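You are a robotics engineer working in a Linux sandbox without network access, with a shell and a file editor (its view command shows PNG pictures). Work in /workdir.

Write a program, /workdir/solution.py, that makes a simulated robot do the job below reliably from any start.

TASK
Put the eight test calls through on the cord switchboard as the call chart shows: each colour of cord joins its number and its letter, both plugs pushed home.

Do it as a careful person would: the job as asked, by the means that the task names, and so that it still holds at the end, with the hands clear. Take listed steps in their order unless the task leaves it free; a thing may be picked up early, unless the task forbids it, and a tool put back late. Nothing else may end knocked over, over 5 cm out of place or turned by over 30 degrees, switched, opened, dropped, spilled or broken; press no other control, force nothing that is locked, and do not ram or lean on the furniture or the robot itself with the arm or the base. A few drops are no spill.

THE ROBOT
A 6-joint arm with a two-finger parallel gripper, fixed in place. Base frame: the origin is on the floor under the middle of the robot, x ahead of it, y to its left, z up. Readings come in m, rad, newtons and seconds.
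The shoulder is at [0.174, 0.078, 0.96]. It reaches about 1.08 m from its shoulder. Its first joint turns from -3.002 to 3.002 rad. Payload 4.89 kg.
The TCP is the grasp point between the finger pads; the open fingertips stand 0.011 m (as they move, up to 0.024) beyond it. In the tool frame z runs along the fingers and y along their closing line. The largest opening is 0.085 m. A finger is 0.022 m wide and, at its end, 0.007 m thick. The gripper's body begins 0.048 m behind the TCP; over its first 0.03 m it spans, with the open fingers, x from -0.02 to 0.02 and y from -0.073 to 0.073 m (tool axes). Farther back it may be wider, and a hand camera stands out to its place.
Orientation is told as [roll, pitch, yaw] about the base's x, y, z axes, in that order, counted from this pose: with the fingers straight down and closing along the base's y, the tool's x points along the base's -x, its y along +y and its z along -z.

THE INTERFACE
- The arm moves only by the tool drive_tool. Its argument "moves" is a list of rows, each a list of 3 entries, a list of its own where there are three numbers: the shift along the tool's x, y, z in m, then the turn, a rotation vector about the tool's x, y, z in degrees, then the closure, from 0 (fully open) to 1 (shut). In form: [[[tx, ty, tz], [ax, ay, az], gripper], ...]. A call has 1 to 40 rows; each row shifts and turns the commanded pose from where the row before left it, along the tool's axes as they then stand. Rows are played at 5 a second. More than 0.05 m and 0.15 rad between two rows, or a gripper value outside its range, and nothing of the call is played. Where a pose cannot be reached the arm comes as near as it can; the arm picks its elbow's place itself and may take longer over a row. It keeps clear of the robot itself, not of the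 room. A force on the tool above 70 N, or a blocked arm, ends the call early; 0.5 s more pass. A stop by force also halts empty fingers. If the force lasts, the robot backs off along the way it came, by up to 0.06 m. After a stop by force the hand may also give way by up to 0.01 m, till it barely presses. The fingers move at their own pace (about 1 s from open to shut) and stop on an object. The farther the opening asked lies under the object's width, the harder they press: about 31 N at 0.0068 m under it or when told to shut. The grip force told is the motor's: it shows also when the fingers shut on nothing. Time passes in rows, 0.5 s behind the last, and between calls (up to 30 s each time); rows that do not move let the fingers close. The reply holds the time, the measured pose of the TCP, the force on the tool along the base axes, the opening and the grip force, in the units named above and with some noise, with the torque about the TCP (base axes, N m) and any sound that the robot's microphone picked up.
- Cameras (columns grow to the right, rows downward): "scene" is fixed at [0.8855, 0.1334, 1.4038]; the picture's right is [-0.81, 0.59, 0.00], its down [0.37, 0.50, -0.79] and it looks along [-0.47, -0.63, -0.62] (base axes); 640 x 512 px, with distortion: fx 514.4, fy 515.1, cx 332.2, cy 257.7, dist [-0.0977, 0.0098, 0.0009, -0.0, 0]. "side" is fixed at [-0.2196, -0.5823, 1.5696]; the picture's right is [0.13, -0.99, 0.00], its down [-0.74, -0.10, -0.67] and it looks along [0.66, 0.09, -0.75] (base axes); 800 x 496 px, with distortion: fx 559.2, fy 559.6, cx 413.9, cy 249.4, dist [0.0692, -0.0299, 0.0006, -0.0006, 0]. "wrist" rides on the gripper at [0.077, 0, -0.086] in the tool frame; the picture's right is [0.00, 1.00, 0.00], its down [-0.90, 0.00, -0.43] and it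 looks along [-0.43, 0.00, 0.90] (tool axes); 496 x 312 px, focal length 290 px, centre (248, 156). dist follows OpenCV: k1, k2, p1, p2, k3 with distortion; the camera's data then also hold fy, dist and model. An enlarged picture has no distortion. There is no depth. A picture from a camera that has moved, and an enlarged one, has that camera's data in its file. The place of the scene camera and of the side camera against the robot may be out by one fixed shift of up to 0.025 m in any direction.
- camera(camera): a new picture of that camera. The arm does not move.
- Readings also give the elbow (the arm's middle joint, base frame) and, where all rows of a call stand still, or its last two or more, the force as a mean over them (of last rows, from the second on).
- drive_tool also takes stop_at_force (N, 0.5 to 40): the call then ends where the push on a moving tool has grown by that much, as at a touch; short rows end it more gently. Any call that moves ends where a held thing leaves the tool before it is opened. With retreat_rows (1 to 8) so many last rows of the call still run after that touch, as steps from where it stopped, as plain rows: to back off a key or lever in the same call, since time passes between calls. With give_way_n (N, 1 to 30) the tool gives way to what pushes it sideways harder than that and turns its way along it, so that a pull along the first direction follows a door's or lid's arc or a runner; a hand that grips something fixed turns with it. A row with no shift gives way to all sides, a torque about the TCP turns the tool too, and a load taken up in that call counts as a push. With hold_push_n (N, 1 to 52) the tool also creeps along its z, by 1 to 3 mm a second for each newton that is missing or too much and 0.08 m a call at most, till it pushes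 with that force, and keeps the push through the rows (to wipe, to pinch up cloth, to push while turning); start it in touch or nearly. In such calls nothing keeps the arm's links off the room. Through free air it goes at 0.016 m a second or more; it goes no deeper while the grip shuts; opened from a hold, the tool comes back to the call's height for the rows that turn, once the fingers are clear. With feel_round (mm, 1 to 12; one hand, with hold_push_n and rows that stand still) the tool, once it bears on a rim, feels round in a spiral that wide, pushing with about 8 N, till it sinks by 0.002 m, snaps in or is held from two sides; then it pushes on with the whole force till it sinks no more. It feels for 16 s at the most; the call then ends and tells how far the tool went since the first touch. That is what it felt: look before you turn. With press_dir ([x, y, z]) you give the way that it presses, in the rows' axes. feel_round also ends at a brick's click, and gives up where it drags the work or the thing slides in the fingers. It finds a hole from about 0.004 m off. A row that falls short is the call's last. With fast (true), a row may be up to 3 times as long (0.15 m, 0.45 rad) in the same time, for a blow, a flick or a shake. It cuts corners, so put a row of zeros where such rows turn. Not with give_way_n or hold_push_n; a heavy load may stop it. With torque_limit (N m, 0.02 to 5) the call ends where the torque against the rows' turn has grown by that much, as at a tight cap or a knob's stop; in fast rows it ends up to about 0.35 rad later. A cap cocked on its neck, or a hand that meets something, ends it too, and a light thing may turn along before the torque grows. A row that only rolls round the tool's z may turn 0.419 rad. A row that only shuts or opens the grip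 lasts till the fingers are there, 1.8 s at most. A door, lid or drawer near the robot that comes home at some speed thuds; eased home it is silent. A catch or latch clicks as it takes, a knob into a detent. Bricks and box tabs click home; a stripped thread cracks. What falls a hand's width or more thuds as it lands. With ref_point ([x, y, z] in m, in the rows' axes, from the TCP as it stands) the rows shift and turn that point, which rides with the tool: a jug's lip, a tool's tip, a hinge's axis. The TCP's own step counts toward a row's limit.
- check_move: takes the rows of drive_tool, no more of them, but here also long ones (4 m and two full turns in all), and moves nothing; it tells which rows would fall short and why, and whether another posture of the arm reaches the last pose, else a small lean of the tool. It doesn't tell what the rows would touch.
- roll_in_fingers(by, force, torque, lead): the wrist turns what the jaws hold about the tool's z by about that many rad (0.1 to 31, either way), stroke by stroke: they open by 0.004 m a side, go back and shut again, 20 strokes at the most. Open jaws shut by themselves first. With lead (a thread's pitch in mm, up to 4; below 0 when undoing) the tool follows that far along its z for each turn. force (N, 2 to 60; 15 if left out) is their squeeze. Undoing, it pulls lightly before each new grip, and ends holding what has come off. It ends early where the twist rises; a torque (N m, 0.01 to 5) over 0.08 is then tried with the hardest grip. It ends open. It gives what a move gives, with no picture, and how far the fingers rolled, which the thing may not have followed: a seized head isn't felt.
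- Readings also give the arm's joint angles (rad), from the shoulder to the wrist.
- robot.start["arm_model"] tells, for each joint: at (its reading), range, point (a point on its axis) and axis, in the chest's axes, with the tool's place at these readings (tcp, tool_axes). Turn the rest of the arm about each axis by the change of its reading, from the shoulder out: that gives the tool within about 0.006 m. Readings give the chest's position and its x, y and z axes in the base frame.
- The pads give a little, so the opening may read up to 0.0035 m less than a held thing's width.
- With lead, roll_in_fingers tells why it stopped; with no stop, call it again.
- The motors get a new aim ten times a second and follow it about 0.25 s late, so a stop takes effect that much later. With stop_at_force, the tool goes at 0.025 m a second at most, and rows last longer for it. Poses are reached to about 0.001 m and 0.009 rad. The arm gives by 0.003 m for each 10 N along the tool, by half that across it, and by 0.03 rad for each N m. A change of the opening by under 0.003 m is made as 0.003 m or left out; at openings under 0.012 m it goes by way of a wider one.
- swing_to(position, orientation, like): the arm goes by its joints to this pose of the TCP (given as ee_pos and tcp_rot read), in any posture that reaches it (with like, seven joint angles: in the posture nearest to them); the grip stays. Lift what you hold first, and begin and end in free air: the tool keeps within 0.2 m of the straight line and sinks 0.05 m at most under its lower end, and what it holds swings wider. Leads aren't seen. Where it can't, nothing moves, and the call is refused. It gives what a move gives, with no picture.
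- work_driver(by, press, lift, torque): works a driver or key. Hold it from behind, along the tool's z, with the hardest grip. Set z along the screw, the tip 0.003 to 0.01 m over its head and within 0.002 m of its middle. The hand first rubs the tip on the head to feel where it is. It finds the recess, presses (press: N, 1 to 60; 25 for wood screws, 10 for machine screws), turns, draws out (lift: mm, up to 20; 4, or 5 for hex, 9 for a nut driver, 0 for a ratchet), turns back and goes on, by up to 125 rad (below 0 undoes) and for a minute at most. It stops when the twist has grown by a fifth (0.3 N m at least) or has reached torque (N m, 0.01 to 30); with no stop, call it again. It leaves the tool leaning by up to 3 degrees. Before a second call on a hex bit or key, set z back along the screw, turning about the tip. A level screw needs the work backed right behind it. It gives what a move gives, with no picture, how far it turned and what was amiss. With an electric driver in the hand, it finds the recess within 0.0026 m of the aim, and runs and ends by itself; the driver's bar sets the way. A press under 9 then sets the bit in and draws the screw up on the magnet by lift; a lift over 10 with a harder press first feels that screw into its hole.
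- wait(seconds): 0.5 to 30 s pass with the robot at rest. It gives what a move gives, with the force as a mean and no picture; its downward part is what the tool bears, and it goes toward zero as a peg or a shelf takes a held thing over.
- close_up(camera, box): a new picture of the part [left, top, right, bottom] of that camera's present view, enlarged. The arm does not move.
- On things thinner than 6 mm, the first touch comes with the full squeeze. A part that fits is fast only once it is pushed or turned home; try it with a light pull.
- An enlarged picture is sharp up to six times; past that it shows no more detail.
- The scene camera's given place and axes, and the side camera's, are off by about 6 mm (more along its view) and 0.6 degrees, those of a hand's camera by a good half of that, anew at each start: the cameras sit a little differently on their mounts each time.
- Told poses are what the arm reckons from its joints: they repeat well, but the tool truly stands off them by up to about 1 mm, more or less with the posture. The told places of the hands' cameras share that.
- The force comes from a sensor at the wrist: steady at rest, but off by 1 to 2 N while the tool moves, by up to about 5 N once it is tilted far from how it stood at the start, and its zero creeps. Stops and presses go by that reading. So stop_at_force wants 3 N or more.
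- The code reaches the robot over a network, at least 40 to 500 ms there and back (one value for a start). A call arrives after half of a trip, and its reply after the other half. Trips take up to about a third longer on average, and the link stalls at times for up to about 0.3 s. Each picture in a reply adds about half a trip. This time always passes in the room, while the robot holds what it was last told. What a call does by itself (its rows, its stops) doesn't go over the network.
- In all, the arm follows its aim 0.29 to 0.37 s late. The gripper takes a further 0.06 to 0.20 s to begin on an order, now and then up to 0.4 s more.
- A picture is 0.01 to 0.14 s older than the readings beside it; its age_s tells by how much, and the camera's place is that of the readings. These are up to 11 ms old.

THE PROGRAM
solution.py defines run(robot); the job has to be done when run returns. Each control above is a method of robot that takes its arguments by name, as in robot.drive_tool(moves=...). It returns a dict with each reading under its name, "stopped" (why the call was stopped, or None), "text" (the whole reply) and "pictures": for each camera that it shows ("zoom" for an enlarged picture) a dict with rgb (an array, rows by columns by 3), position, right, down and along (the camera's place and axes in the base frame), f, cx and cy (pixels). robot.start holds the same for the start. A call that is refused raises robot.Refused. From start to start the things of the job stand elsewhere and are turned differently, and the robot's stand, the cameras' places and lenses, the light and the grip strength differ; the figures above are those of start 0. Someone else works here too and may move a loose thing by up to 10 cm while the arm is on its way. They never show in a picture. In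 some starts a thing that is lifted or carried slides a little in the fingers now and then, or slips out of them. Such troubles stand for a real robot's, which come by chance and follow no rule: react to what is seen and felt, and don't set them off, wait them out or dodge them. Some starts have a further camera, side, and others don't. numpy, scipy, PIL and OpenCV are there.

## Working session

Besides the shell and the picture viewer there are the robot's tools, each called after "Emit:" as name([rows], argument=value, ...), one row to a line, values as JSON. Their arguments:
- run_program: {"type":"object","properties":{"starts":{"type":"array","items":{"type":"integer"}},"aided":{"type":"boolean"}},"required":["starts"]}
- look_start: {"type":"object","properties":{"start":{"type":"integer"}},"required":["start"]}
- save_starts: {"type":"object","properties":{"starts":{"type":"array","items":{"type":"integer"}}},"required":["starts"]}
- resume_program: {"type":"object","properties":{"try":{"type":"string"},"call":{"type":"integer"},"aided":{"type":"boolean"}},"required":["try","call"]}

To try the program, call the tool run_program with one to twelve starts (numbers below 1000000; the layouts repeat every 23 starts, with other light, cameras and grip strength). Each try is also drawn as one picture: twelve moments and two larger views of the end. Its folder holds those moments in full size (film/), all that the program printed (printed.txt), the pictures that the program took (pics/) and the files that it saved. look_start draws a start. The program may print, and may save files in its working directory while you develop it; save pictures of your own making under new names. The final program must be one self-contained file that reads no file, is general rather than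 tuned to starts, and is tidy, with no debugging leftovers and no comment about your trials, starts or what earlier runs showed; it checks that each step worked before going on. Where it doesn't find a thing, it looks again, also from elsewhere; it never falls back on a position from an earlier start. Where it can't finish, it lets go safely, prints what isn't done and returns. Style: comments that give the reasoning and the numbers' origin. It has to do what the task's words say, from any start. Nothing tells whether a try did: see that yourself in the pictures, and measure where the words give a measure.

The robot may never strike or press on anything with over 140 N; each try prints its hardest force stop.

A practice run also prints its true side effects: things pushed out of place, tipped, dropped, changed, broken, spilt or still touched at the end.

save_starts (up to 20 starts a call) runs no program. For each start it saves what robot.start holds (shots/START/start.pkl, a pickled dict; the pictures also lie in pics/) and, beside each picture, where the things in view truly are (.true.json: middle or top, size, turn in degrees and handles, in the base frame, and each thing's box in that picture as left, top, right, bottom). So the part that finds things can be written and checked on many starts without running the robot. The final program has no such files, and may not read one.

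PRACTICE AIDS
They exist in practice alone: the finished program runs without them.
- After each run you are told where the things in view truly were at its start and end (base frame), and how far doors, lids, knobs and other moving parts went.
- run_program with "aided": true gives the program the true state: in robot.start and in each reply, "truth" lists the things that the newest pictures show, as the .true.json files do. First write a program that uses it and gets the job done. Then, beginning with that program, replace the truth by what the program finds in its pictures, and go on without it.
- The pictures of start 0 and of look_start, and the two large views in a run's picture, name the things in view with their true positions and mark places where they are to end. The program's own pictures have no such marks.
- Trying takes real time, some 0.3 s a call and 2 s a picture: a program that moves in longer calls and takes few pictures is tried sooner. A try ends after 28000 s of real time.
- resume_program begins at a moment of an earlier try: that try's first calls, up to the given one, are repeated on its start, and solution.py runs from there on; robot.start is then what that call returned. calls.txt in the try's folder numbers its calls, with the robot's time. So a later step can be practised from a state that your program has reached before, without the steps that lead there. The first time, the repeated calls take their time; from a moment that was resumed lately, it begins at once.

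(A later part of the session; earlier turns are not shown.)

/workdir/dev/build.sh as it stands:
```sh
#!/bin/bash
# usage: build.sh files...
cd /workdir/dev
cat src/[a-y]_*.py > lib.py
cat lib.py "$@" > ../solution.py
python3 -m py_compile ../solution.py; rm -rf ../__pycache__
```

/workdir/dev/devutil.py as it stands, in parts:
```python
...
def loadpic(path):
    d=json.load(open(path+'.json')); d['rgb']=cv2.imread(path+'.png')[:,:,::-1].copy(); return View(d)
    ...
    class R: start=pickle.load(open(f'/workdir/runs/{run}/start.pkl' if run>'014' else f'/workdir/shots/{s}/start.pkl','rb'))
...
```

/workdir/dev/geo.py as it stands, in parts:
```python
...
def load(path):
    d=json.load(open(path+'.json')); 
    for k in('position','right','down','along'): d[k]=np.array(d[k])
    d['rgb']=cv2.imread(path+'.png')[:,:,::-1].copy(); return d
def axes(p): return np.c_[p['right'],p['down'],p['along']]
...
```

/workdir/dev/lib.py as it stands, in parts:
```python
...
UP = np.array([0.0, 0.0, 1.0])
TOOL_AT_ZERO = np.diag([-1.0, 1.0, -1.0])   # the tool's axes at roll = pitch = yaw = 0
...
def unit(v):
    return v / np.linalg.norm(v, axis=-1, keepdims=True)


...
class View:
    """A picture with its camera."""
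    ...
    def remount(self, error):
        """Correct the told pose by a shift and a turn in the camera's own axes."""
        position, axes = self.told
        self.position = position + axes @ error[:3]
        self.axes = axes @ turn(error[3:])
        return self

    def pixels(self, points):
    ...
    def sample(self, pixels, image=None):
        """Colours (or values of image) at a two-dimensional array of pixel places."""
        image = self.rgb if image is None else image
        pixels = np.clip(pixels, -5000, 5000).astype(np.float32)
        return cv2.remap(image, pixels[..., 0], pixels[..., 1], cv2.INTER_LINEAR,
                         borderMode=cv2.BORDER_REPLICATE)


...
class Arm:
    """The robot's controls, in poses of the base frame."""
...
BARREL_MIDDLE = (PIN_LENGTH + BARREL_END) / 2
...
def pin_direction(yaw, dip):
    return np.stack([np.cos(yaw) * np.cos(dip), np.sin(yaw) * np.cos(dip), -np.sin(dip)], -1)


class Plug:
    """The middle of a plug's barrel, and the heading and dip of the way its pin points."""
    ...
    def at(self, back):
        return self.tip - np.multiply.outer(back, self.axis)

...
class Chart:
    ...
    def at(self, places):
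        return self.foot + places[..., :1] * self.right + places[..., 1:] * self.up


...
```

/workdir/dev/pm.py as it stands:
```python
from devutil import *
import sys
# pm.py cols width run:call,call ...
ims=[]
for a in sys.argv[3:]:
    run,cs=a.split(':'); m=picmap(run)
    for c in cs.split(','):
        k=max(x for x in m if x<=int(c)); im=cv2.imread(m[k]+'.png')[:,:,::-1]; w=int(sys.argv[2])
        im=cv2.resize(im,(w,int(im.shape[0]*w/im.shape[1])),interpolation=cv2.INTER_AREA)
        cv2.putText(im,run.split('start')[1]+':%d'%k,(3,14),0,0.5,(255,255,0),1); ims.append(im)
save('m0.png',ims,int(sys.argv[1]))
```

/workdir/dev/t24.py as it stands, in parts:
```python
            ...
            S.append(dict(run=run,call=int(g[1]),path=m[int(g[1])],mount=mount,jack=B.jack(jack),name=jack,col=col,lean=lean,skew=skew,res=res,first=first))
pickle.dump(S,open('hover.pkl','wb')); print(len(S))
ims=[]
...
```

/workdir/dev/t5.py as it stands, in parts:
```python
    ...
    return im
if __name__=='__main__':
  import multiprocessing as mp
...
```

View /workdir/dev/m0.png

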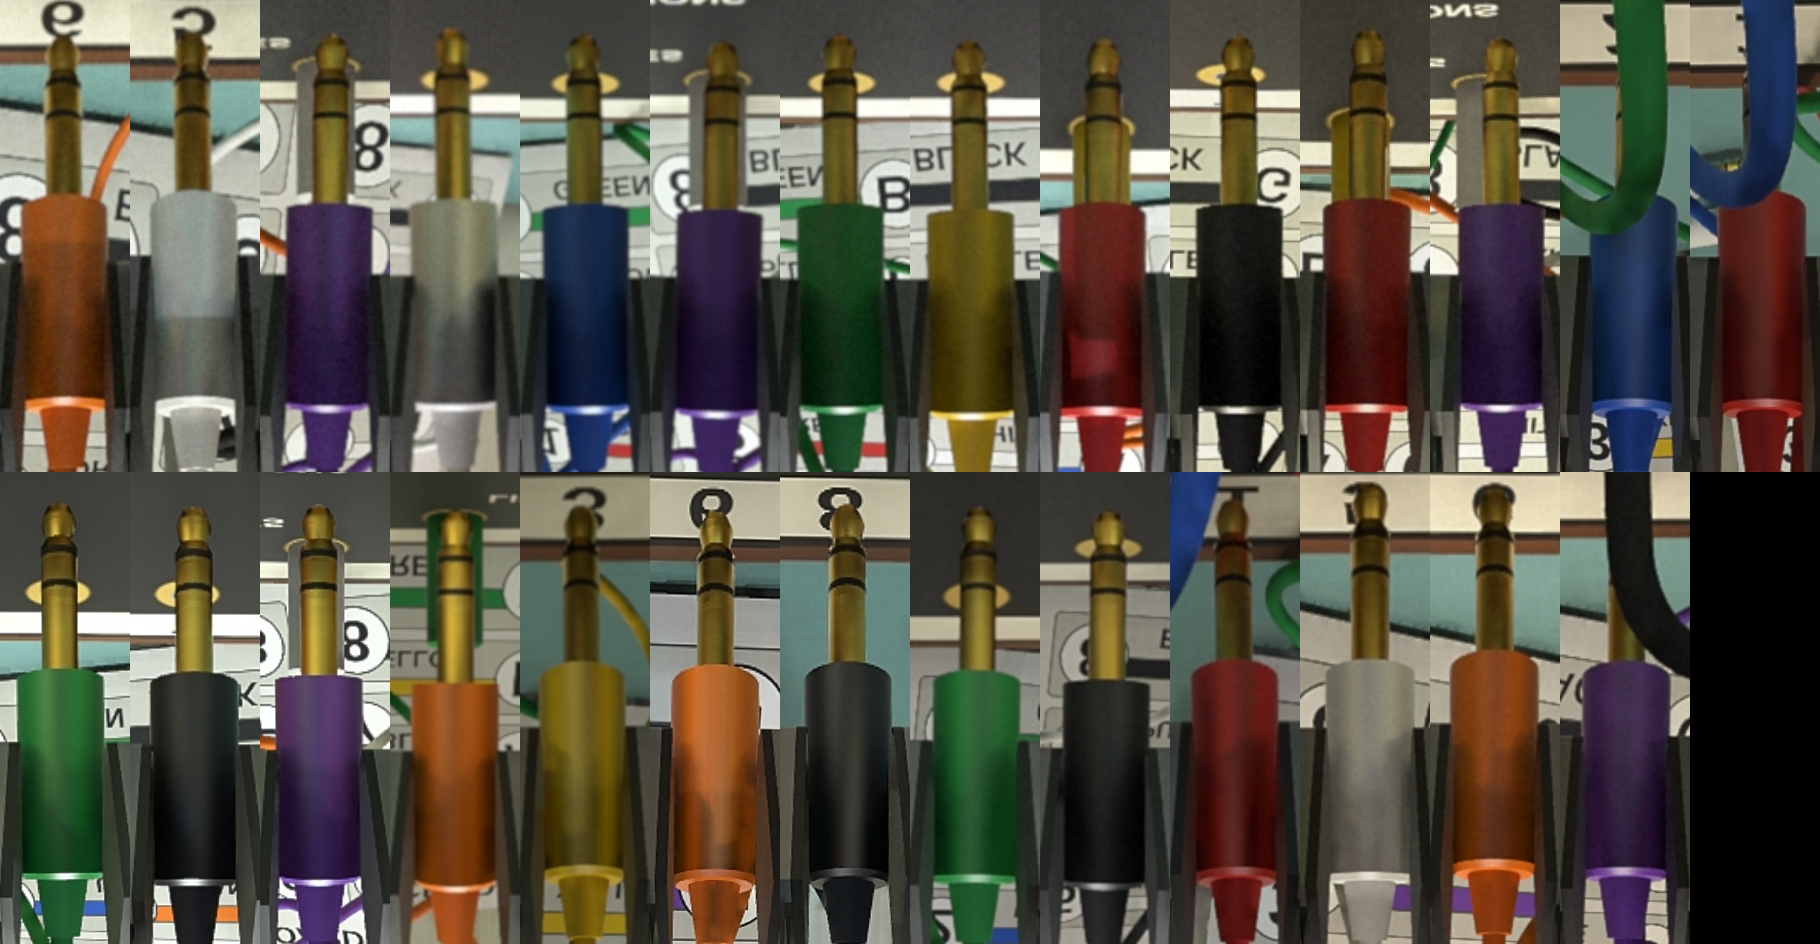

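```bash
cd /workdir/dev; cat > held.py <<'EOF'
from devutil import *
RING1,RING2,REAR,BR,PR=0.0085,0.0142,0.0635,0.00725,0.0032
def edge_table(RING1=RING1,RING2=RING2,REAR=REAR,BR=BR,PR=PR,SH=0.030):
    """rows: back, radius, angle round the axis (from facing the camera), kind"""
    n=9; rows=[]; kinds=[]; names=[]
    line=lambda a,b:np.linspace(a,b,n); one=np.ones(n)
    for side in (-1,1):
        for r,a,b in ((PR,0.016,0.021),(PR,0.022,0.028),(BR,0.0315,0.036),(BR,0.0365,0.041),(BR,0.043,0.052),(BR,0.053,0.061)):
            rows.append([line(a,b),r*one,side*np.pi/2*one]); kinds.append(0); names.append('s%d%+d'%(a*1000,side))
    for back,r,a,b,k in ((RING1,PR,-.8,.8,2),(RING2,PR,-.8,0,2),(RING2,PR,0,.8,2),(SH,BR,-1.1,-.55,1),(SH,BR,-.3,.3,1),(SH,BR,.55,1.1,1),(REAR,BR,-1,-.4,3),(REAR,BR,-.3,.3,3),(REAR,BR,.4,1,3)):
        rows.append([back*one,r*one,line(a,b)]); kinds.append(k); names.append('a%d%+.1f'%(back*1000,(a+b)/2))
    return np.array(rows).transpose(1,0,2),np.array(kinds),names
EDGES,KINDS,NAMES=edge_table()
def edge_points(poses,camera,EDGES=EDGES):
    back,radius,angle=EDGES[...,None]
    axis=pin_direction(poses[:,3],poses[:,4])[:,None,None]; middle=poses[:,None,None,:3]
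    across=np.cross(axis,camera-middle); far=np.linalg.norm(across,axis=-1,keepdims=True); across=across/far
    facing=np.cross(across,axis); side=(KINDS==0)[:,None,None]
    angle=angle-side*np.sign(angle)*radius/far
    pts=middle+(BARREL_MIDDLE-back)*axis+radius*(np.cos(angle)*facing+np.sin(angle)*across)
    return pts,np.where(side,np.sign(angle)*across,-axis)
def strength(view,pts,nrm,offs,gap):
    """(poses,edges,offsets)"""
    def col(d):
        P=pts[:,:,None]+(offs+d)[:,None,None]*nrm[:,:,None]
        px=view.pixels(P); return view.sample(px.reshape(-1,px.shape[-2]*px.shape[-3],2)).reshape(*P.shape).mean(-2)
    a,b,c=col(-gap),col(gap),col(0); k=KINDS[:,None]
    step=np.linalg.norm(b-a,axis=-1); dark=(np.minimum(col(-2*gap-0.0003),col(2*gap+0.0003))-c).sum(-1)/1.7
    return np.where(k==2,np.maximum(dark,0),np.where(k==3,np.maximum((b-a).sum(-1)/1.7,0),step))
GRIP=0.058
def posed(guess,x):
    """x: slide, lift, aside, skew, pitch about the grip"""
    x=np.atleast_2d(x); axis=pin_direction(x[:,3],x[:,4])
    return np.column_stack([guess.at(GRIP)+x[:,:3]+(GRIP-BARREL_MIDDLE)*axis,x[:,3:]])
SPREAD=np.array([0.003,0.0005,0.0012,0.03,0.08])
def fit_held(view,guess,EDGES=EDGES,info=None):
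    random=np.random.default_rng(0); mean,root=np.zeros(5),np.eye(5); tries=300
    for gap in np.linspace(0.0012,0.0004,8):
        steps=mean+random.normal(size=(tries,5))@root.T
        s=strength(view,*edge_points(posed(guess,steps*SPREAD),view.position,EDGES),np.zeros(1),gap)[...,0]
        merit=(s/(s+25))@np.where(KINDS==0,0.6,1)-0.08*np.sum(steps**2,1)
        elite=steps[np.argsort(-merit)[:tries//8]]
        root=np.linalg.cholesky((elite-mean).T@(elite-mean)/len(elite)*0.7+0.3*root@root.T); mean=elite.mean(0)
    x=mean
    for search in (0.0008,0.0004):
        offs=np.linspace(-2*search,2*search,65)
        pts,nrm=edge_points(posed(guess,x*SPREAD),view.position,EDGES)
        s=strength(view,pts,nrm,offs,0.00022)[0]; s=cv2.GaussianBlur(s,(0,1),0.0001/(offs[1]-offs[0]),sigmaY=0.01) if 0 else s
        k=np.argmax(s*np.exp(-0.5*(offs/search)**2),1); near=abs(offs-offs[k][:,None])<0.00035
        top=(s*near).max(1); w=np.maximum(s-0.6*top[:,None],0)*near+1e-9; at=(w@offs)/w.sum(1)
        seen=view.pixels(pts[0]+at[:,None,None]*nrm[0]); d=view.pixels(pts[0]+0.001*nrm[0])-view.pixels(pts[0]); d=d/np.sum(d*d,-1,keepdims=True)*0.001
        sig=np.hypot(0.00004,0.0015/(top+1))
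        def miss(x): return np.sum((seen-view.pixels(edge_points(posed(guess,x*SPREAD),view.position,EDGES)[0][0]))*d,-1).mean(1)
        f=least_squares(lambda x:np.append(miss(x)/sig,0.7*x),x,loss='cauchy',f_scale=1.5); x=f.x
    m=miss(x); wt=1/(1+(m/sig/1.5)**2)
    J=f.jac; cov=np.linalg.inv(J.T@J+1e-6*np.eye(5)); t=np.array([0,0,SPREAD[2],0,-GRIP*SPREAD[4]])
    if info is not None: info.update(miss=m,top=top,sig=sig,x=x*SPREAD,sd=np.sqrt(t@cov@t),ok=(abs(m)<0.0002)&(top>10))
    return Plug(posed(guess,x*SPREAD)[0])
def framed(s):
    v=loadpic(s['path']).remount(s['mount']); tip=s['jack']+0.015*UP
    y=unit(v.axes[:,0]*[1,1,0]); R=np.column_stack([-UP,y,np.cross(-UP,y)])
    if (v.position-tip)@R[:,2]<0: R=R*[1,-1,-1]
    v.position=R.T@(v.position-tip); v.axes=R.T@v.axes
    return v,Plug([-BARREL_MIDDLE,0,0,0,0])
if __name__=='__main__':
    import sys,time
    S=pickle.load(open('hover.pkl','rb')); I=[]; t0=time.time()
    E=edge_table(*[float(a)/1000 for a in sys.argv[1:]])[0]
    for s in S:
        v,g=framed(s); i={}; p=fit_held(v,g,E,i); i['tip']=p.tip; I.append(i)
    print((time.time()-t0)/len(S)); pickle.dump(I,open('heldfit.pkl','wb'))
    np.set_printoptions(precision=2)
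    M=np.array([np.where(i['top']>15,i['miss'],np.nan) for i in I])*1000
    for n,m,sd,t in zip(NAMES,np.nanmedian(M,0),np.nanmedian(abs(M-np.nanmedian(M,0)),0)*1.5,np.median([i['top'] for i in I],0)): print('%s %.3f %.3f %.0f'%(n,m,sd,t),end=' | ')
    print()
    for lo,hi in ((0,40),(40,47),(47,70)):
        G=np.array([np.r_[i['tip']*1000,i['x'][:3]*1000,np.degrees(i['x'][3:]),i['sd']*1000] for s,i in zip(S,I) if s['res']==0 and lo<s['lean']<hi and i['ok'].sum()>13])
        print(len(G),np.median(G,0),1.5*np.median(abs(G-np.median(G,0)),0))
    for s,i in zip(S,I):
        if s['res']!=0 or abs(i['tip'][2])>0.003 or i['ok'].sum()<=13: print(s['run'][-2:],s['call'],s['col'][:3],s['lean'],'res',s['res'],s['first'],'tip',i['tip']*1000,'pitch %.1f skew %.1f sd %.1f ok %d'%(np.degrees(i['x'][4]),np.degrees(i['x'][3]),i['sd']*1000,i['ok'].sum()))
EOF
python3 held.py
```

```text
0.30320546747762944
s16-1 -0.030 0.074 77 | s22-1 -0.045 0.091 64 | s31-1 0.166 0.204 109 | s36-1 0.096 0.192 59 | s43-1 -0.071 0.126 20 | s53-1 -0.022 0.193 26 | s16+1 -0.031 0.090 73 | s22+1 -0.083 0.154 61 | s31+1 0.097 0.166 102 | s36+1 0.064 0.155 62 | s43+1 -0.062 0.224 20 | s53+1 -0.043 0.399 26 | a8+0.0 0.006 0.028 34 | a14-0.4 -0.003 0.034 61 | a14+0.4 -0.004 0.031 58 | a30-0.8 -0.012 0.065 89 | a30+0.0 0.005 0.047 38 | a30+0.8 0.001 0.055 91 | a63-0.7 -0.010 0.065 114 | a63+0.0 0.004 0.026 186 | a63+0.7 -0.006 0.045 111 | 
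48 [ 0.48  0.22 -3.11  0.5  -0.03 -2.47  0.24  0.81  0.18] [0.73 0.84 0.9  0.72 0.47 0.91 0.69 0.51 0.04]
18 [ 0.77 -0.19 -2.24  0.8   0.19 -1.75 -0.16  0.83  0.12] [0.4  0.88 0.97 0.4  0.56 1.51 0.52 0.81 0.01]
55 [ 0.69  0.03 -1.4   0.71  0.04 -0.33  0.07  1.12  0.2 ] [0.85 0.61 0.84 0.86 0.52 1.22 0.92 1.17 0.03]
26 56 ora 50.0 res 0.0 10.7 tip [ 0.64 -0.99 -3.19] pitch 2.6 skew -1.6 sd 0.2 ok 16
26 95 ora 35.0 res 0.0 10.9 tip [-0.38 -0.37 -3.97] pitch 1.5 skew -1.1 sd 0.2 ok 17
26 153 blu 35.0 res 0.0 10.6 tip [ 1.08  0.16 -3.88] pitch 1.0 skew -0.5 sd 0.2 ok 16
26 189 bla 55.0 res -7.0 1.3 tip [0.5  0.61 2.8 ] pitch -5.7 skew -0.3 sd 0.2 ok 15
26 238 bla 45.0 res 0.0 10.6 tip [ 1.72 -0.3  -3.52] pitch 0.8 skew -0.8 sd 0.1 ok 16
26 295 whi 28.0 res 0.0 10.6 tip [ 0.1   0.28 -5.68] pitch 2.8 skew -0.1 sd 0.5 ok 14
26 368 yel 28.0 res None -0.2 tip [ 1.87  3.15 -3.77] pitch 0.6 skew 3.0 sd 0.3 ok 15
26 448 yel 28.0 res 0.0 9.8 tip [-0.92  2.39 -4.52] pitch 0.5 skew 2.4 sd 0.3 ok 16
26 501 pur 35.0 res 0.0 10.0 tip [ 0.96  1.23 -4.06] pitch 0.8 skew 0.6 sd 0.2 ok 15
27 78 blu 35.0 res 0.0 10.2 tip [-0.45 -0.86 -3.15] pitch 0.5 skew -0.7 sd 0.2 ok 17
28 189 blu 55.0 res 0.0 10.1 tip [-0.77 -0.32 -0.15] pitch 2.7 skew -0.5 sd 0.4 ok 10
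28 325 yel 55.0 res 0.0 9.1 tip [ 2.92  1.17 -3.09] pitch 0.8 skew 0.6 sd 0.2 ok 15
28 406 pur 35.0 res 0.0 10.2 tip [-0.05  1.29 -3.92] pitch -0.2 skew 1.2 sd 0.2 ok 16
28 465 red 45.0 res 0.0 10.0 tip [ 2.28 -0.99 -0.63] pitch 0.2 skew -1.9 sd 0.2 ok 12
29 114 blu 55.0 res 0.0 9.9 tip [-0.77  0.82 -0.56] pitch 2.2 skew 1.5 sd 0.3 ok 12
29 136 blu 35.0 res 0.0 10.3 tip [ 0.62 -1.19 -3.41] pitch 0.9 skew -0.2 sd 0.2 ok 16
29 262 yel 35.0 res 0.0 10.0 tip [-0.31 -1.27 -3.07] pitch 1.0 skew -0.5 sd 0.2 ok 14
29 315 ora 55.0 res 0.0 10.2 tip [ 1.3  -0.4  -1.36] pitch 0.5 skew 0.4 sd 0.2 ok 11
29 374 pur 55.0 res 0.0 10.2 tip [ 0.23  0.3  -1.5 ] pitch 1.8 skew 0.8 sd 0.3 ok 13
30 96 ora 35.0 res 0.0 10.0 tip [ 0.79  0.24 -4.65] pitch 1.3 skew 0.0 sd 0.2 ok 14
30 154 blu 35.0 res 0.0 9.8 tip [-0.2   1.56 -4.35] pitch 0.8 skew 0.6 sd 0.2 ok 14
30 208 bla 35.0 res 0.0 9.7 tip [ 0.66  0.65 -3.86] pitch 1.2 skew -0.5 sd 0.1 ok 16
30 297 whi 35.0 res 0.0 10.8 tip [-0.32  1.44 -4.13] pitch 2.2 skew 0.9 sd 0.1 ok 17
30 452 gre 55.0 res 0.0 10.0 tip [ 2.25  2.07 -1.19] pitch 1.7 skew 1.5 sd 0.3 ok 13
30 553 gre 45.0 res None -0.7 tip [ 1.34 -1.13 -7.71] pitch 1.5 skew -1.8 sd 0.1 ok 15
30 599 gre 35.0 res None 0.0 tip [-0.2   0.81 -2.26] pitch 0.3 skew 0.2 sd 0.2 ok 16
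30 671 pur 55.0 res None 0.5 tip [-0.15  0.57 -0.22] pitch 1.1 skew 1.2 sd 0.3 ok 16
30 757 pur 50.0 res -3.5 -0.6 tip [ 1.38  0.16 -2.03] pitch 3.4 skew -0.5 sd 0.2 ok 15
30 809 pur 35.0 res None 0.2 tip [ 0.82  1.22 -5.43] pitch 1.8 skew 0.3 sd 0.1 ok 17
30 855 pur 45.0 res None 0.2 tip [ 0.36  0.88 -3.81] pitch 3.6 skew 0.3 sd 0.1 ok 17
31 241 blu 55.0 res 0.0 10.3 tip [-0.49  2.42 -1.09] pitch 2.6 skew 1.9 sd 0.2 ok 10
31 457 red 55.0 res 0.0 10.0 tip [-0.83  1.86  0.34] pitch 2.4 skew 1.3 sd 0.3 ok 12
31 510 whi 55.0 res 0.0 10.3 tip [ 0.08  1.76 -0.45] pitch 0.3 skew 1.5 sd 0.2 ok 10
31 565 whi 35.0 res 0.0 9.8 tip [-0.03  0.96 -3.32] pitch 0.6 skew 0.3 sd 0.3 ok 15
33 78 gre 45.0 res None -3.1 tip [ 1.87 -0.68 -4.43] pitch 6.6 skew -1.8 sd 0.2 ok 7
33 217 blu 55.0 res 0.0 9.8 tip [ 1.07 -0.23  5.43] pitch -7.5 skew -0.1 sd 0.5 ok 13
33 239 blu 35.0 res 0.0 10.2 tip [ 0.31 -1.75 -3.35] pitch 1.1 skew -1.2 sd 0.2 ok 16
33 326 whi 55.0 res 0.0 10.0 tip [-0.65 -0.24 -2.86] pitch 2.0 skew 0.3 sd 0.2 ok 13
33 420 yel 35.0 res 0.0 10.6 tip [ 0.45  0.61 -3.63] pitch 0.9 skew 1.1 sd 0.2 ok 14
33 473 pur 35.0 res 0.0 10.2 tip [ 0.88 -1.14 -3.02] pitch 0.8 skew 0.1 sd 0.2 ok 16
33 500 red 55.0 res 0.0 10.6 tip [-0.56  0.68 -1.4 ] pitch 1.6 skew 0.2 sd 0.2 ok 13
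34 78 gre 28.0 res 0.0 10.5 tip [ 0.46 -2.22 -3.39] pitch 1.0 skew -1.7 sd 0.3 ok 16
34 136 ora 28.0 res 0.0 10.2 tip [ 0.01  0.51 -3.69] pitch 0.4 skew 0.8 sd 0.3 ok 16
34 362 blu 55.0 res 0.0 10.5 tip [-1.54 -0.9  -0.22] pitch 2.7 skew -1.5 sd 0.3 ok 11
34 384 blu 45.0 res 0.0 10.5 tip [ 0.56 -0.18 -3.18] pitch 0.2 skew -0.4 sd 0.1 ok 18
34 436 yel 55.0 res 0.0 10.2 tip [ 1.57 -1.14 -3.11] pitch 0.5 skew -0.9 sd 0.2 ok 15
34 458 yel 28.0 res 0.0 10.5 tip [ 2.14  0.04 -3.98] pitch 0.7 skew 0.3 sd 0.3 ok 16
34 493 pur 55.0 res 0.0 11.1 tip [ 0.14 -0.39 -0.58] pitch 0.4 skew -0.7 sd 0.2 ok 11
34 515 pur 35.0 res 0.0 10.9 tip [ 1.45  0.71 -3.45] pitch 0.3 skew 0.7 sd 0.2 ok 15
34 568 red 35.0 res 0.0 10.5 tip [ 0.98 -0.03 -3.6 ] pitch 0.5 skew 0.5 sd 0.2 ok 16
35 207 gre 28.0 res None -1.1 tip [ 0.64 -3.75 -4.98] pitch 3.8 skew -4.1 sd 0.2 ok 14
35 253 gre 45.0 res 3.5 1.1 tip [ 0.54  0.13 -4.79] pitch 3.3 skew -0.1 sd 0.1 ok 18
35 434 yel 55.0 res None 0.8 tip [0.5  0.56 3.83] pitch -6.5 skew 0.4 sd 0.2 ok 16
39 131 blu 55.0 res 0.0 10.2 tip [ 0.7   0.6  -1.03] pitch 1.2 skew 0.8 sd 0.4 ok 9
39 207 whi 55.0 res 0.0 9.5 tip [-0.44 -1.69 -2.36] pitch 0.1 skew -2.0 sd 0.2 ok 12
39 229 whi 28.0 res 0.0 10.4 tip [-0.02  2.17 -6.86] pitch 7.8 skew 2.2 sd 0.2 ok 10
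39 265 bla 50.0 res 0.0 10.3 tip [ 2.89 -0.97  3.32] pitch -12.4 skew -1.4 sd 0.9 ok 9
39 287 bla 35.0 res 0.0 10.6 tip [ 0.07  0.64 -3.21] pitch 1.0 skew 0.5 sd 0.1 ok 15
39 318 yel 55.0 res None -0.7 tip [ 1.21  5.79 -2.32] pitch -1.3 skew 5.6 sd 0.2 ok 15
39 416 yel 45.0 res 0.0 10.7 tip [ 0.71 -0.64 -2.65] pitch 2.9 skew -0.1 sd 0.2 ok 12
39 467 pur 45.0 res 0.0 10.0 tip [ 0.98  0.61 -3.64] pitch 0.8 skew 0.4 sd 0.1 ok 17
48 78 bla 45.0 res -3.5 0.8 tip [ 0.32 -2.7   0.07] pitch -0.0 skew -2.4 sd 0.1 ok 15
48 130 whi 55.0 res None 0.5 tip [-0.15  2.03  4.27] pitch -2.3 skew 2.3 sd 0.2 ok 14
48 298 red 55.0 res -3.5 0.2 tip [ 2.04 -0.47  1.6 ] pitch -2.9 skew -0.4 sd 0.2 ok 16
48 337 red 35.0 res 0.0 10.4 tip [ 0.77 -0.32 -3.82] pitch 0.9 skew -0.3 sd 0.2 ok 16
48 410 gre 28.0 res 0.0 10.1 tip [ 0.98  1.   -3.19] pitch 0.7 skew 1.0 sd 0.3 ok 15
48 464 ora 35.0 res 0.0 10.0 tip [ 0.64 -1.02 -3.73] pitch 0.8 skew -0.9 sd 0.3 ok 16
48 494 blu 55.0 res 0.0 10.5 tip [-0.21 -1.5  -1.07] pitch 2.8 skew -1.9 sd 0.3 ok 8
48 516 blu 45.0 res 0.0 10.4 tip [ 0.8  -1.83 -3.19] pitch 0.3 skew -2.3 sd 0.2 ok 14
48 629 pur 50.0 res 0.0 10.2 tip [ 0.93  0.78 -0.96] pitch 2.1 skew 0.7 sd 0.2 ok 11
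```

```bash
cd /workdir/dev; grep -h "hand " ../runs/014_start30/log.txt | cut -c1-100 | tail -12; cat ../runs/014_*/log.txt | grep -c "ring None"; cat ../runs/014_*/log.txt | grep "   call" | grep -v REACH | cut -c1-150; cat > t25.py <<'EOF'
import held
from held import *
import sys
S=pickle.load(open('hover.pkl','rb'))
held.SPREAD[:]=[0.003,0.0005,0.00001,0.03,0.0001]
E=edge_table(*[float(a)/1000 for a in sys.argv[1:]])[0]
np.set_printoptions(precision=2,linewidth=220)
print(NAMES)
for lo,hi in ((0,40),(40,47),(47,70)):
    I=[]
    for s in S:
        if s['res']==0 and lo<s['lean']<hi:
            v,g=framed(s); i={}; p=fit_held(v,g,E,i); I.append(i)
    M=np.array([np.where(i['top']>15,i['miss'],np.nan) for i in I])*1000
    print(np.nanmedian(M,0),np.median([i['x'][0] for i in I])*1000); print(1.5*np.nanmedian(abs(M-np.nanmedian(M,0)),0))
EOF
python3 t25.py
```

```text
[297 t540] hand [-0.67, -0.0, 1.11] q 0.20 ring [-0.02, -0.46, 0.0]
[347 t642] hand [-1.06, -0.0, -0.1] q 0.83 ring [-0.26, 0.46, 0.0]
[369 t679] hand [-0.5, 0.0, -0.9] q 0.86 ring [-0.33, 0.38, 0.0]
[402 t754] hand [-0.36, 0.0, -1.85] q 0.78 ring None
[424 t791] hand [-0.93, -0.0, -0.67] q 0.73 ring [-0.33, 0.26, 0.0]
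[452 t843] hand [-0.77, 0.0, -1.49] q 0.56 ring None
[553 t1008] hand [0.53, -0.0, 1.06] q 0.72 ring None
[599 t1074] hand [-0.59, 0.0, -0.04] q 0.90 ring None
[671 t1202] hand [-0.64, 0.0, 0.13] q 0.80 ring None
[757 t1353] hand [0.07, 0.0, -0.61] q 0.78 ring [1.89, -3.59, 0.0]
[809 t1434] hand [-0.4, 0.0, 0.61] q 0.85 ring None
[855 t1498] hand [-0.08, -0.0, 0.62] q 0.85 ring None
31
   call 219 None  None [-11.0, 13.8, 12.3] 0.0077
   call 146 stopped in row 1: the held thing left the tool; the commanded pose is now the measured one  None [-0.2, 1.2, 0.2] 0.0124
   call 471 None  None [-23.2, 15.7, 19.0] 0.0152
   call 527 None  None [-1.2, 5.2, 17.6] 0.0123
['s16-1', 's22-1', 's31-1', 's36-1', 's43-1', 's53-1', 's16+1', 's22+1', 's31+1', 's36+1', 's43+1', 's53+1', 'a8+0.0', 'a14-0.4', 'a14+0.4', 'a30-0.8', 'a30+0.0', 'a30+0.8', 'a63-0.7', 'a63+0.0', 'a63+0.7']
[-0.02 -0.07  0.09  0.05 -0.17 -0.17 -0.05 -0.07  0.06  0.02 -0.18 -0.06  0.46  0.36  0.35 -0.01 -0.01 -0.01 -0.24 -0.65 -0.34] 0.2749003039069196
[0.04 0.13 0.12 0.1  0.22 0.29 0.23 0.14 0.08 0.07 0.28 0.37 0.16 0.11 0.13 0.06 0.09 0.05 0.38 0.16 0.49]
[-0.03 -0.09  0.19  0.11 -0.17 -0.17 -0.06 -0.13  0.04  0.02 -0.21 -0.43  0.46  0.29  0.31 -0.    0.   -0.03 -0.29 -0.49 -0.31] 0.46608174059599994
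[0.06 0.13 0.19 0.14 0.1  0.32 0.15 0.15 0.08 0.07 0.26 0.35 0.28 0.23 0.23 0.1  0.05 0.11 0.39 0.33 0.33]
[-0.13 -0.04  0.1   0.03 -0.1  -0.03 -0.02 -0.09  0.03  0.02 -0.07 -0.01  0.49  0.28  0.34  0.   -0.01  0.01 -0.25 -0.18 -0.06] 0.23228203433062397
[0.2  0.13 0.15 0.18 0.17 0.11 0.07 0.14 0.09 0.15 0.26 0.51 0.29 0.32 0.26 0.06 0.09 0.18 0.31 0.24 0.27]
```

```bash
cd /workdir/dev; python3 held.py 9.0 14.5 63.2 7.28 3.15 | cut -c1-700 | head -6;  python3 held.py 8.85 14.45 63.0 7.28 3.15 | cut -c1-700 | grep -v "res 0.0.*ok \(9\|10\|11\|12\|13\)$"
```

```text
0.2984585460228256
s16-1 -0.028 0.056 79 | s22-1 -0.047 0.089 66 | s31-1 0.130 0.170 110 | s36-1 0.071 0.162 64 | s43-1 -0.119 0.154 21 | s53-1 -0.043 0.176 27 | s16+1 -0.035 0.090 72 | s22+1 -0.064 0.116 63 | s31+1 0.041 0.083 102 | s36+1 0.018 0.082 59 | s43+1 -0.077 0.231 20 | s53+1 -0.162 0.468 26 | a8+0.0 -0.035 0.040 35 | a14-0.4 0.013 0.025 62 | a14+0.4 0.012 0.025 59 | a30-0.8 -0.003 0.056 92 | a30+0.0 -0.011 0.046 39 | a30+0.8 0.011 0.072 95 | a63-0.7 -0.001 0.057 115 | a63+0.0 -0.006 0.018 186 | a63+0.7 0.007 0.048 111 | 
47 [ 0.47  0.15 -0.76  0.48 -0.14 -1.71  0.29 -0.7   0.24] [0.63 0.88 0.94 0.62 0.45 0.73 0.74 0.49 0.06]
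19 [ 0.66 -0.09 -0.66  0.69  0.11 -1.24 -0.06 -0.67  0.12] [0.51 0.77 1.03 0.47 0.71 1.14 0.52 0.71 0.02]
54 [ 0.56  0.08 -0.42  0.57  0.03 -0.25  0.06 -0.23  0.19] [0.83 0.6  0.93 0.84 0.61 1.23 0.91 1.24 0.04]
26 95 ora 35.0 res 0.0 10.9 tip [-0.48 -0.   -2.35] pitch 1.6 skew -0.1 sd 0.2 ok 12
0.2915864413297629
s16-1 -0.030 0.069 77 | s22-1 -0.054 0.085 66 | s31-1 0.068 0.104 112 | s36-1 0.041 0.140 59 | s43-1 -0.152 0.233 21 | s53-1 -0.101 0.287 26 | s16+1 -0.022 0.070 73 | s22+1 -0.088 0.129 62 | s31+1 0.027 0.070 104 | s36+1 0.008 0.100 57 | s43+1 -0.089 0.340 20 | s53+1 -0.306 0.465 27 | a8+0.0 0.012 0.025 35 | a14-0.4 -0.003 0.028 62 | a14+0.4 -0.002 0.026 60 | a30-0.8 -0.009 0.068 95 | a30+0.0 -0.009 0.041 39 | a30+0.8 0.004 0.061 95 | a63-0.7 -0.008 0.047 115 | a63+0.0 0.005 0.020 187 | a63+0.7 0.002 0.057 111 | 
47 [ 0.29  0.21 -0.88  0.29 -0.17 -0.84  0.22  0.26  0.19] [0.63 0.87 0.92 0.6  0.43 0.8  0.7  0.52 0.03]
19 [ 0.27 -0.02 -0.17  0.28 -0.1   0.14 -0.1   0.26  0.12] [0.45 0.81 0.76 0.44 0.73 1.11 0.79 0.95 0.02]
51 [0.11 0.2  0.23 0.12 0.03 0.83 0.28 0.53 0.2 ] [0.95 0.65 0.95 0.96 0.56 1.03 0.87 1.05 0.06]
26 189 bla 55.0 res -7.0 1.3 tip [-0.26  0.13  4.62] pitch -6.2 skew -0.9 sd 0.2 ok 13
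26 295 whi 28.0 res 0.0 10.6 tip [ 0.12 -0.4  -3.56] pitch 2.9 skew -0.8 sd 0.4 ok 17
26 368 yel 28.0 res None -0.2 tip [ 1.86  3.13 -1.55] pitch 0.3 skew 2.9 sd 0.3 ok 15
30 553 gre 45.0 res None -0.7 tip [ 0.7  -1.08 -5.48] pitch 1.1 skew -1.5 sd 0.1 ok 17
30 599 gre 35.0 res None 0.0 tip [-0.49  0.79  0.03] pitch -0.1 skew 0.3 sd 0.2 ok 15
30 671 pur 55.0 res None 0.5 tip [-0.66  0.91  1.39] pitch -0.0 skew 1.5 sd 0.2 ok 18
30 757 pur 50.0 res -3.5 -0.6 tip [ 0.81  0.62 -0.24] pitch 2.6 skew 0.0 sd 0.2 ok 16
30 809 pur 35.0 res None 0.2 tip [ 0.54  1.21 -3.11] pitch 1.3 skew 0.4 sd 0.1 ok 17
30 855 pur 45.0 res None 0.2 tip [ 0.17  0.94 -2.32] pitch 2.5 skew 0.4 sd 0.2 ok 17
33 78 gre 45.0 res None -3.1 tip [ 1.34 -0.65 -2.72] pitch 6.4 skew -1.6 sd 0.2 ok 6
35 207 gre 28.0 res None -1.1 tip [ 0.96 -3.73 -3.36] pitch 0.7 skew -4.1 sd 0.3 ok 18
35 253 gre 45.0 res 3.5 1.1 tip [ 0.34  0.16 -3.05] pitch 1.8 skew -0.1 sd 0.2 ok 18
35 434 yel 55.0 res None 0.8 tip [-0.37  0.57  5.82] pitch -7.1 skew 0.5 sd 0.2 ok 15
39 318 yel 55.0 res None -0.7 tip [ 0.6   5.76 -0.66] pitch -2.1 skew 5.5 sd 0.2 ok 15
48 78 bla 45.0 res -3.5 0.8 tip [ 0.99 -2.96  0.07] pitch -2.8 skew -2.9 sd 0.1 ok 19
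48 130 whi 55.0 res None 0.5 tip [-0.07  1.9   5.32] pitch -5.0 skew 2.1 sd 0.2 ok 14
48 298 red 55.0 res -3.5 0.2 tip [ 1.52 -0.56  3.26] pitch -4.0 skew -0.6 sd 0.2 ok 15
48 494 blu 55.0 res 0.0 10.5 tip [-0.35 -1.57  0.28] pitch 1.2 skew -2.0 sd 0.2 ok 8
```

```bash
cd /workdir/dev; f(){ grep -v "raise\|pregrasp\|hand \|push \|enter \|TAP" ../runs/014_start$1/log.txt | sed 's/\[\([0-9]*\) t[0-9]*\]/\1/; s/, -0.05[0-9]\]/]/g; s/survey.*covered/survey covered/' | awk -v a=$2 -v b=$3 '($1+0>=a && $1+0<=b) || /call/' | cut -c1-120; }; for r in 34 35 31 48 39; do echo == $r; grep SETBACK ../runs/014_start$r/log.txt | sed 's/ t[0-9]*\] SETBACK//' | cut -c2-40 | paste -sd';'; done
```

```text
== 34
291 white no way to take hold of a whit;297 white no way to take hold of a whit;303 white no way to take hold of a whit;319 white no way to take hold of a whit;325 white no way to take hold of a whit;331 white no way to take hold of a whit
== 35
229 green the pin does not find the jac;306 blue no way to take hold of a blue ;312 blue no way to take hold of a blue ;318 blue no way to take hold of a blue ;334 blue no way to take hold of a blue ;340 blue no way to take hold of a blue ;346 blue no way to take hold of a blue ;456 yellow the pin does not find the ja
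== 31
49 green the fingers came down on somet;63 green the fingers came down on somet;77 green the fingers came down on somet;334 yellow no free place on the table;340 yellow no free place on the table;346 yellow no free place on the table;360 yellow no free place on the table;366 yellow no free place on the table;372 yellow no free place on the table;529 white the fingers did not close on 
== 48
152 white the pin does not find the jac;175 white no loose white plug in sight;214 white no loose white plug in sight;238 white the fingers came down on some;252 white the fingers came down on some;266 white the fingers came down on some
== 39
340 yellow the pin does not find the ja;355 yellow no loose yellow plug in sigh;552 orange the fingers came down on som;566 orange the fingers came down on som
```

```bash
cd /workdir/dev; f(){ echo == $1; grep -v "raise\|pregrasp\|hand \|push \|enter \|TAP" ../runs/014_start$1/log.txt | sed 's/\[\([0-9]*\) t[0-9]*\]/\1/; s/, -0.05[0-9]\]/]/g; s/survey.*covered/survey covered/' | awk -v a=$2 -v b=$3 '($1+0>=a && $1+0<=b)' | cut -c1-120; }; f 34 230 292; f 35 280 307; f 31 30 50; f 31 325 335; f 48 150 240; f 39 340 362; f 39 535 553; python3 pm.py 4 450 014_start34:291,292 014_start35:306,307 014_start31:46,50,334,335 014_start48:153,176,235,239 014_start26:521,525 014_start39:549,553
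```

```text
== 34
230 located white [([0.24, -0.209], -152, 2)]
230 direct 5 [55.0, 0.0] 0.03
239 grip [-0.16, 0.38, 0.04] 0.0147 32.6 [-0.1, 0.0, 0.8]
239 landing [-0.24, -0.15, -0.05] cross False
256 located white [([-0.221, -0.162], -164, 3)]
256 fetch [20.0, -12.0] 0.009 SLEEVE
256 fetch to [-0.29, -0.15, -0.05] -164
265 grip [-0.27, -0.04, -0.22] 0.0027 32.8 [-0.7, 0.4, 0.3]
274 located white [([-0.251, -0.134], -173, 0)]
274 fetch [20.0, 0.0] 0.03 
274 fetch to [-0.31, -0.13, -0.05] -173
282 grip [-0.15, -0.01, -0.23] 0.0147 33.2 [0.9, 0.5, 0.7]
291 located white [([-0.195, -0.085], -179, 0)]
291 SETBACK white no way to take hold of a white plug
== 35
282 located blue [([0.229, -0.062], -165, 0), ([0.222, 0.008], 179, 0)]
282 direct 2 [55.0, 0.0] 0.03
290 grip [0.01, -0.17, -0.07] 0.0147 28.6 [0.1, 0.1, 0.1]
290 landing [0.35, -0.04, -0.05] cross False
306 located blue [([0.299, -0.056], 11, 0)]
306 SETBACK blue no way to take hold of a blue plug
== 31
37 survey covered {'white'}
41 located green [([0.227, 0.061], 169, 0), ([0.218, 0.018], 169, 0)]
41 direct 4 [55.0, 0.0] 0.03
49 SETBACK green the fingers came down on something
== 31
330 survey covered {'white'}
334 located yellow [([-0.147, -0.118], 27, 0), ([-0.127, -0.157], 27, 0)]
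334 fetch [-20.0, 0.0] 0.03 
334 SETBACK yellow no free place on the table
== 48
152 SETBACK white the pin does not find the jack
163 located white []
175 survey covered {'blue', 'green', 'orange', 'yellow', 'purple'}
175 SETBACK white no loose white plug in sight
181 located white [([0.139, -0.1], -156, 0), ([0.206, -0.018], 163, 11)]
181 direct 5 [50.0, 0.0] 0.03
189 grip [-0.37, -0.61, -0.15] 0.0147 27.1 [0.2, 0.0, 0.3]
189 landing [-0.22, -0.18, -0.05] cross True
206 located white []
214 survey covered {'blue', 'green', 'orange', 'yellow', 'purple', 'white'}
214 SETBACK white no loose white plug in sight
226 survey covered {'blue', 'green', 'orange', 'yellow', 'purple', 'white'}
230 located white [([-0.146, -0.134], -171, 0)]
230 direct H [28.0, 0.0] 0.023
238 SETBACK white the fingers came down on something
== 39
340 SETBACK yellow the pin does not find the jack
351 located yellow []
355 survey covered {'orange'}
355 SETBACK yellow no loose yellow plug in sight
361 located yellow [([-0.032, -0.248], -27, 0), ([-0.058, -0.168], -31, 6)]
361 direct 3 [55.0, 0.0] 0.03
== 39
540 survey covered set()
544 located orange [([-0.217, -0.139], 14, 0), ([-0.215, -0.121], 4, 0)]
544 fetch [-20.0, 0.0] 0.023 
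544 fetch to [-0.21, -0.04, -0.05] -6
552 SETBACK orange the fingers came down on something
```

View /workdir/dev/m0.png

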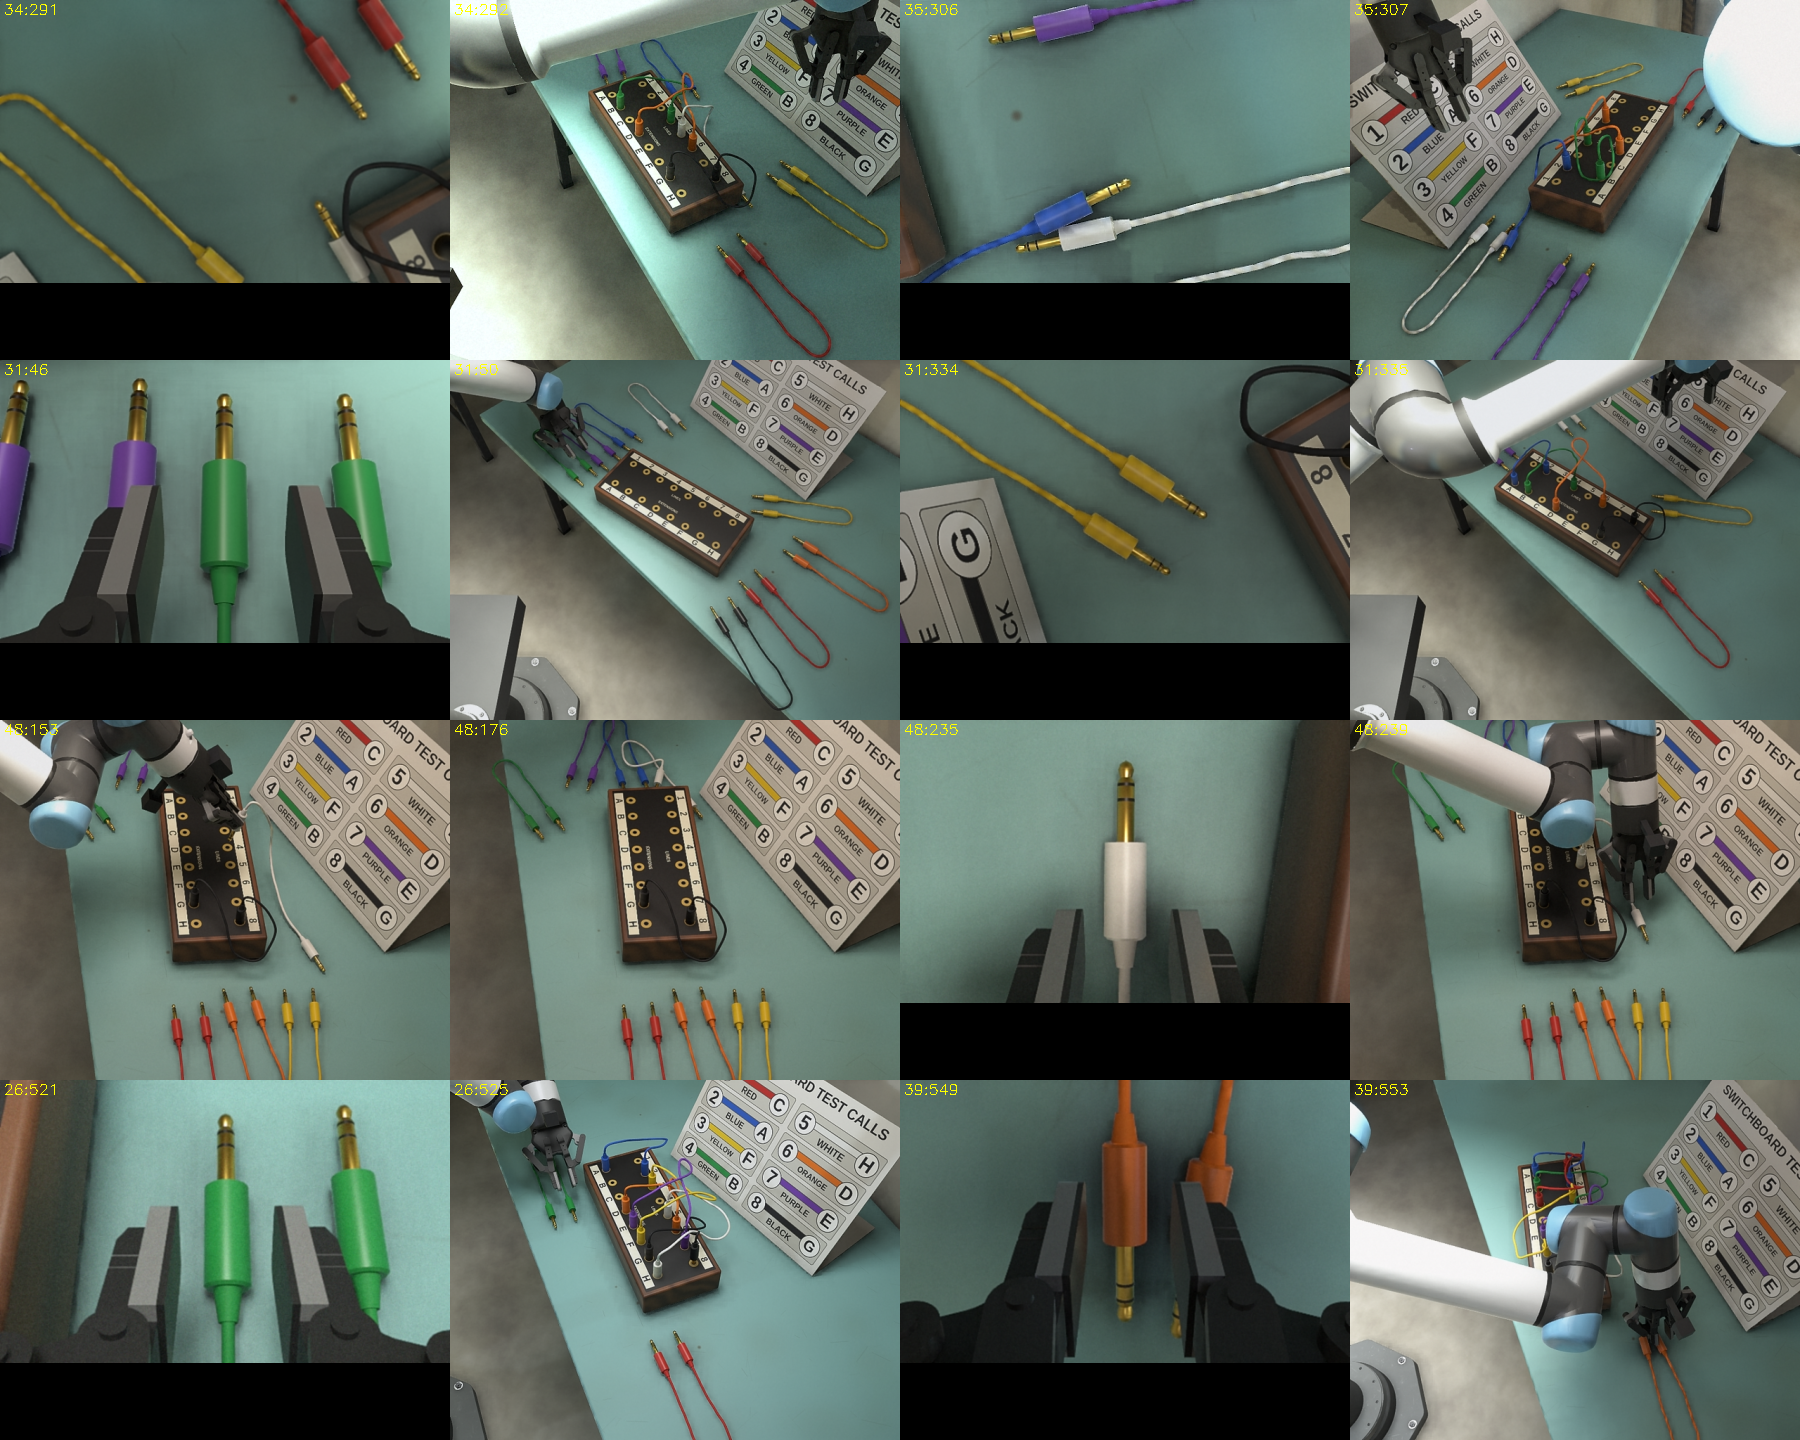

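```bash
cd /workdir/dev; sed -n 519,526p ../runs/014_start26/calls.txt; cat > exp6.py <<'EOF'

np.set_printoptions(precision=3,suppress=True,linewidth=200)
def run(robot):
    s=robot.start; R=Rotation.from_euler("xyz",s["tcp_rot"]).as_matrix()@TOOL_AT_ZERO
    g=1-round(s['width'],3)/0.085; f0,m0=np.array(s['wrist_force']),np.array(s['moment'])
    print(s['ee_pos'],s['width'],f0,m0)
    for k in range(9):
        r=robot.drive_tool(moves=[[list(R.T@(-0.002*UP)),[0,0,0],g]]+[[[0,0,0],[0,0,0],g]]*2)
        f,m=R.T@(np.array(r['wrist_force'])-f0),R.T@(np.array(r['moment'])-m0)
        print(r['ee_pos'][2],'F',f,'M',m,'line',np.cross(f,m)/(f@f+1e-9))
        if np.linalg.norm(f)>15: break
    robot.camera(camera='wrist'); 
    a=Arm.__new__(Arm)
    for c in ('scene','side'):
        v=View(robot.camera(camera=c)['pictures'][c]); p=v.pixels(np.array(r['ee_pos'])+0.03*UP)
        robot.close_up(camera=c,box=[int(p[0]-70),int(p[1]-55),int(p[0]+70),int(p[1]+55)])
EOF
./build.sh exp6.py
```

```text
519 959.7 s wait
520 960.8 s drive_tool
521 961.0 s close_up
522 962.2 s drive_tool
523 963.7 s drive_tool
524 964.6 s drive_tool
525 964.8 s close_up
526 965.9 s drive_tool
```

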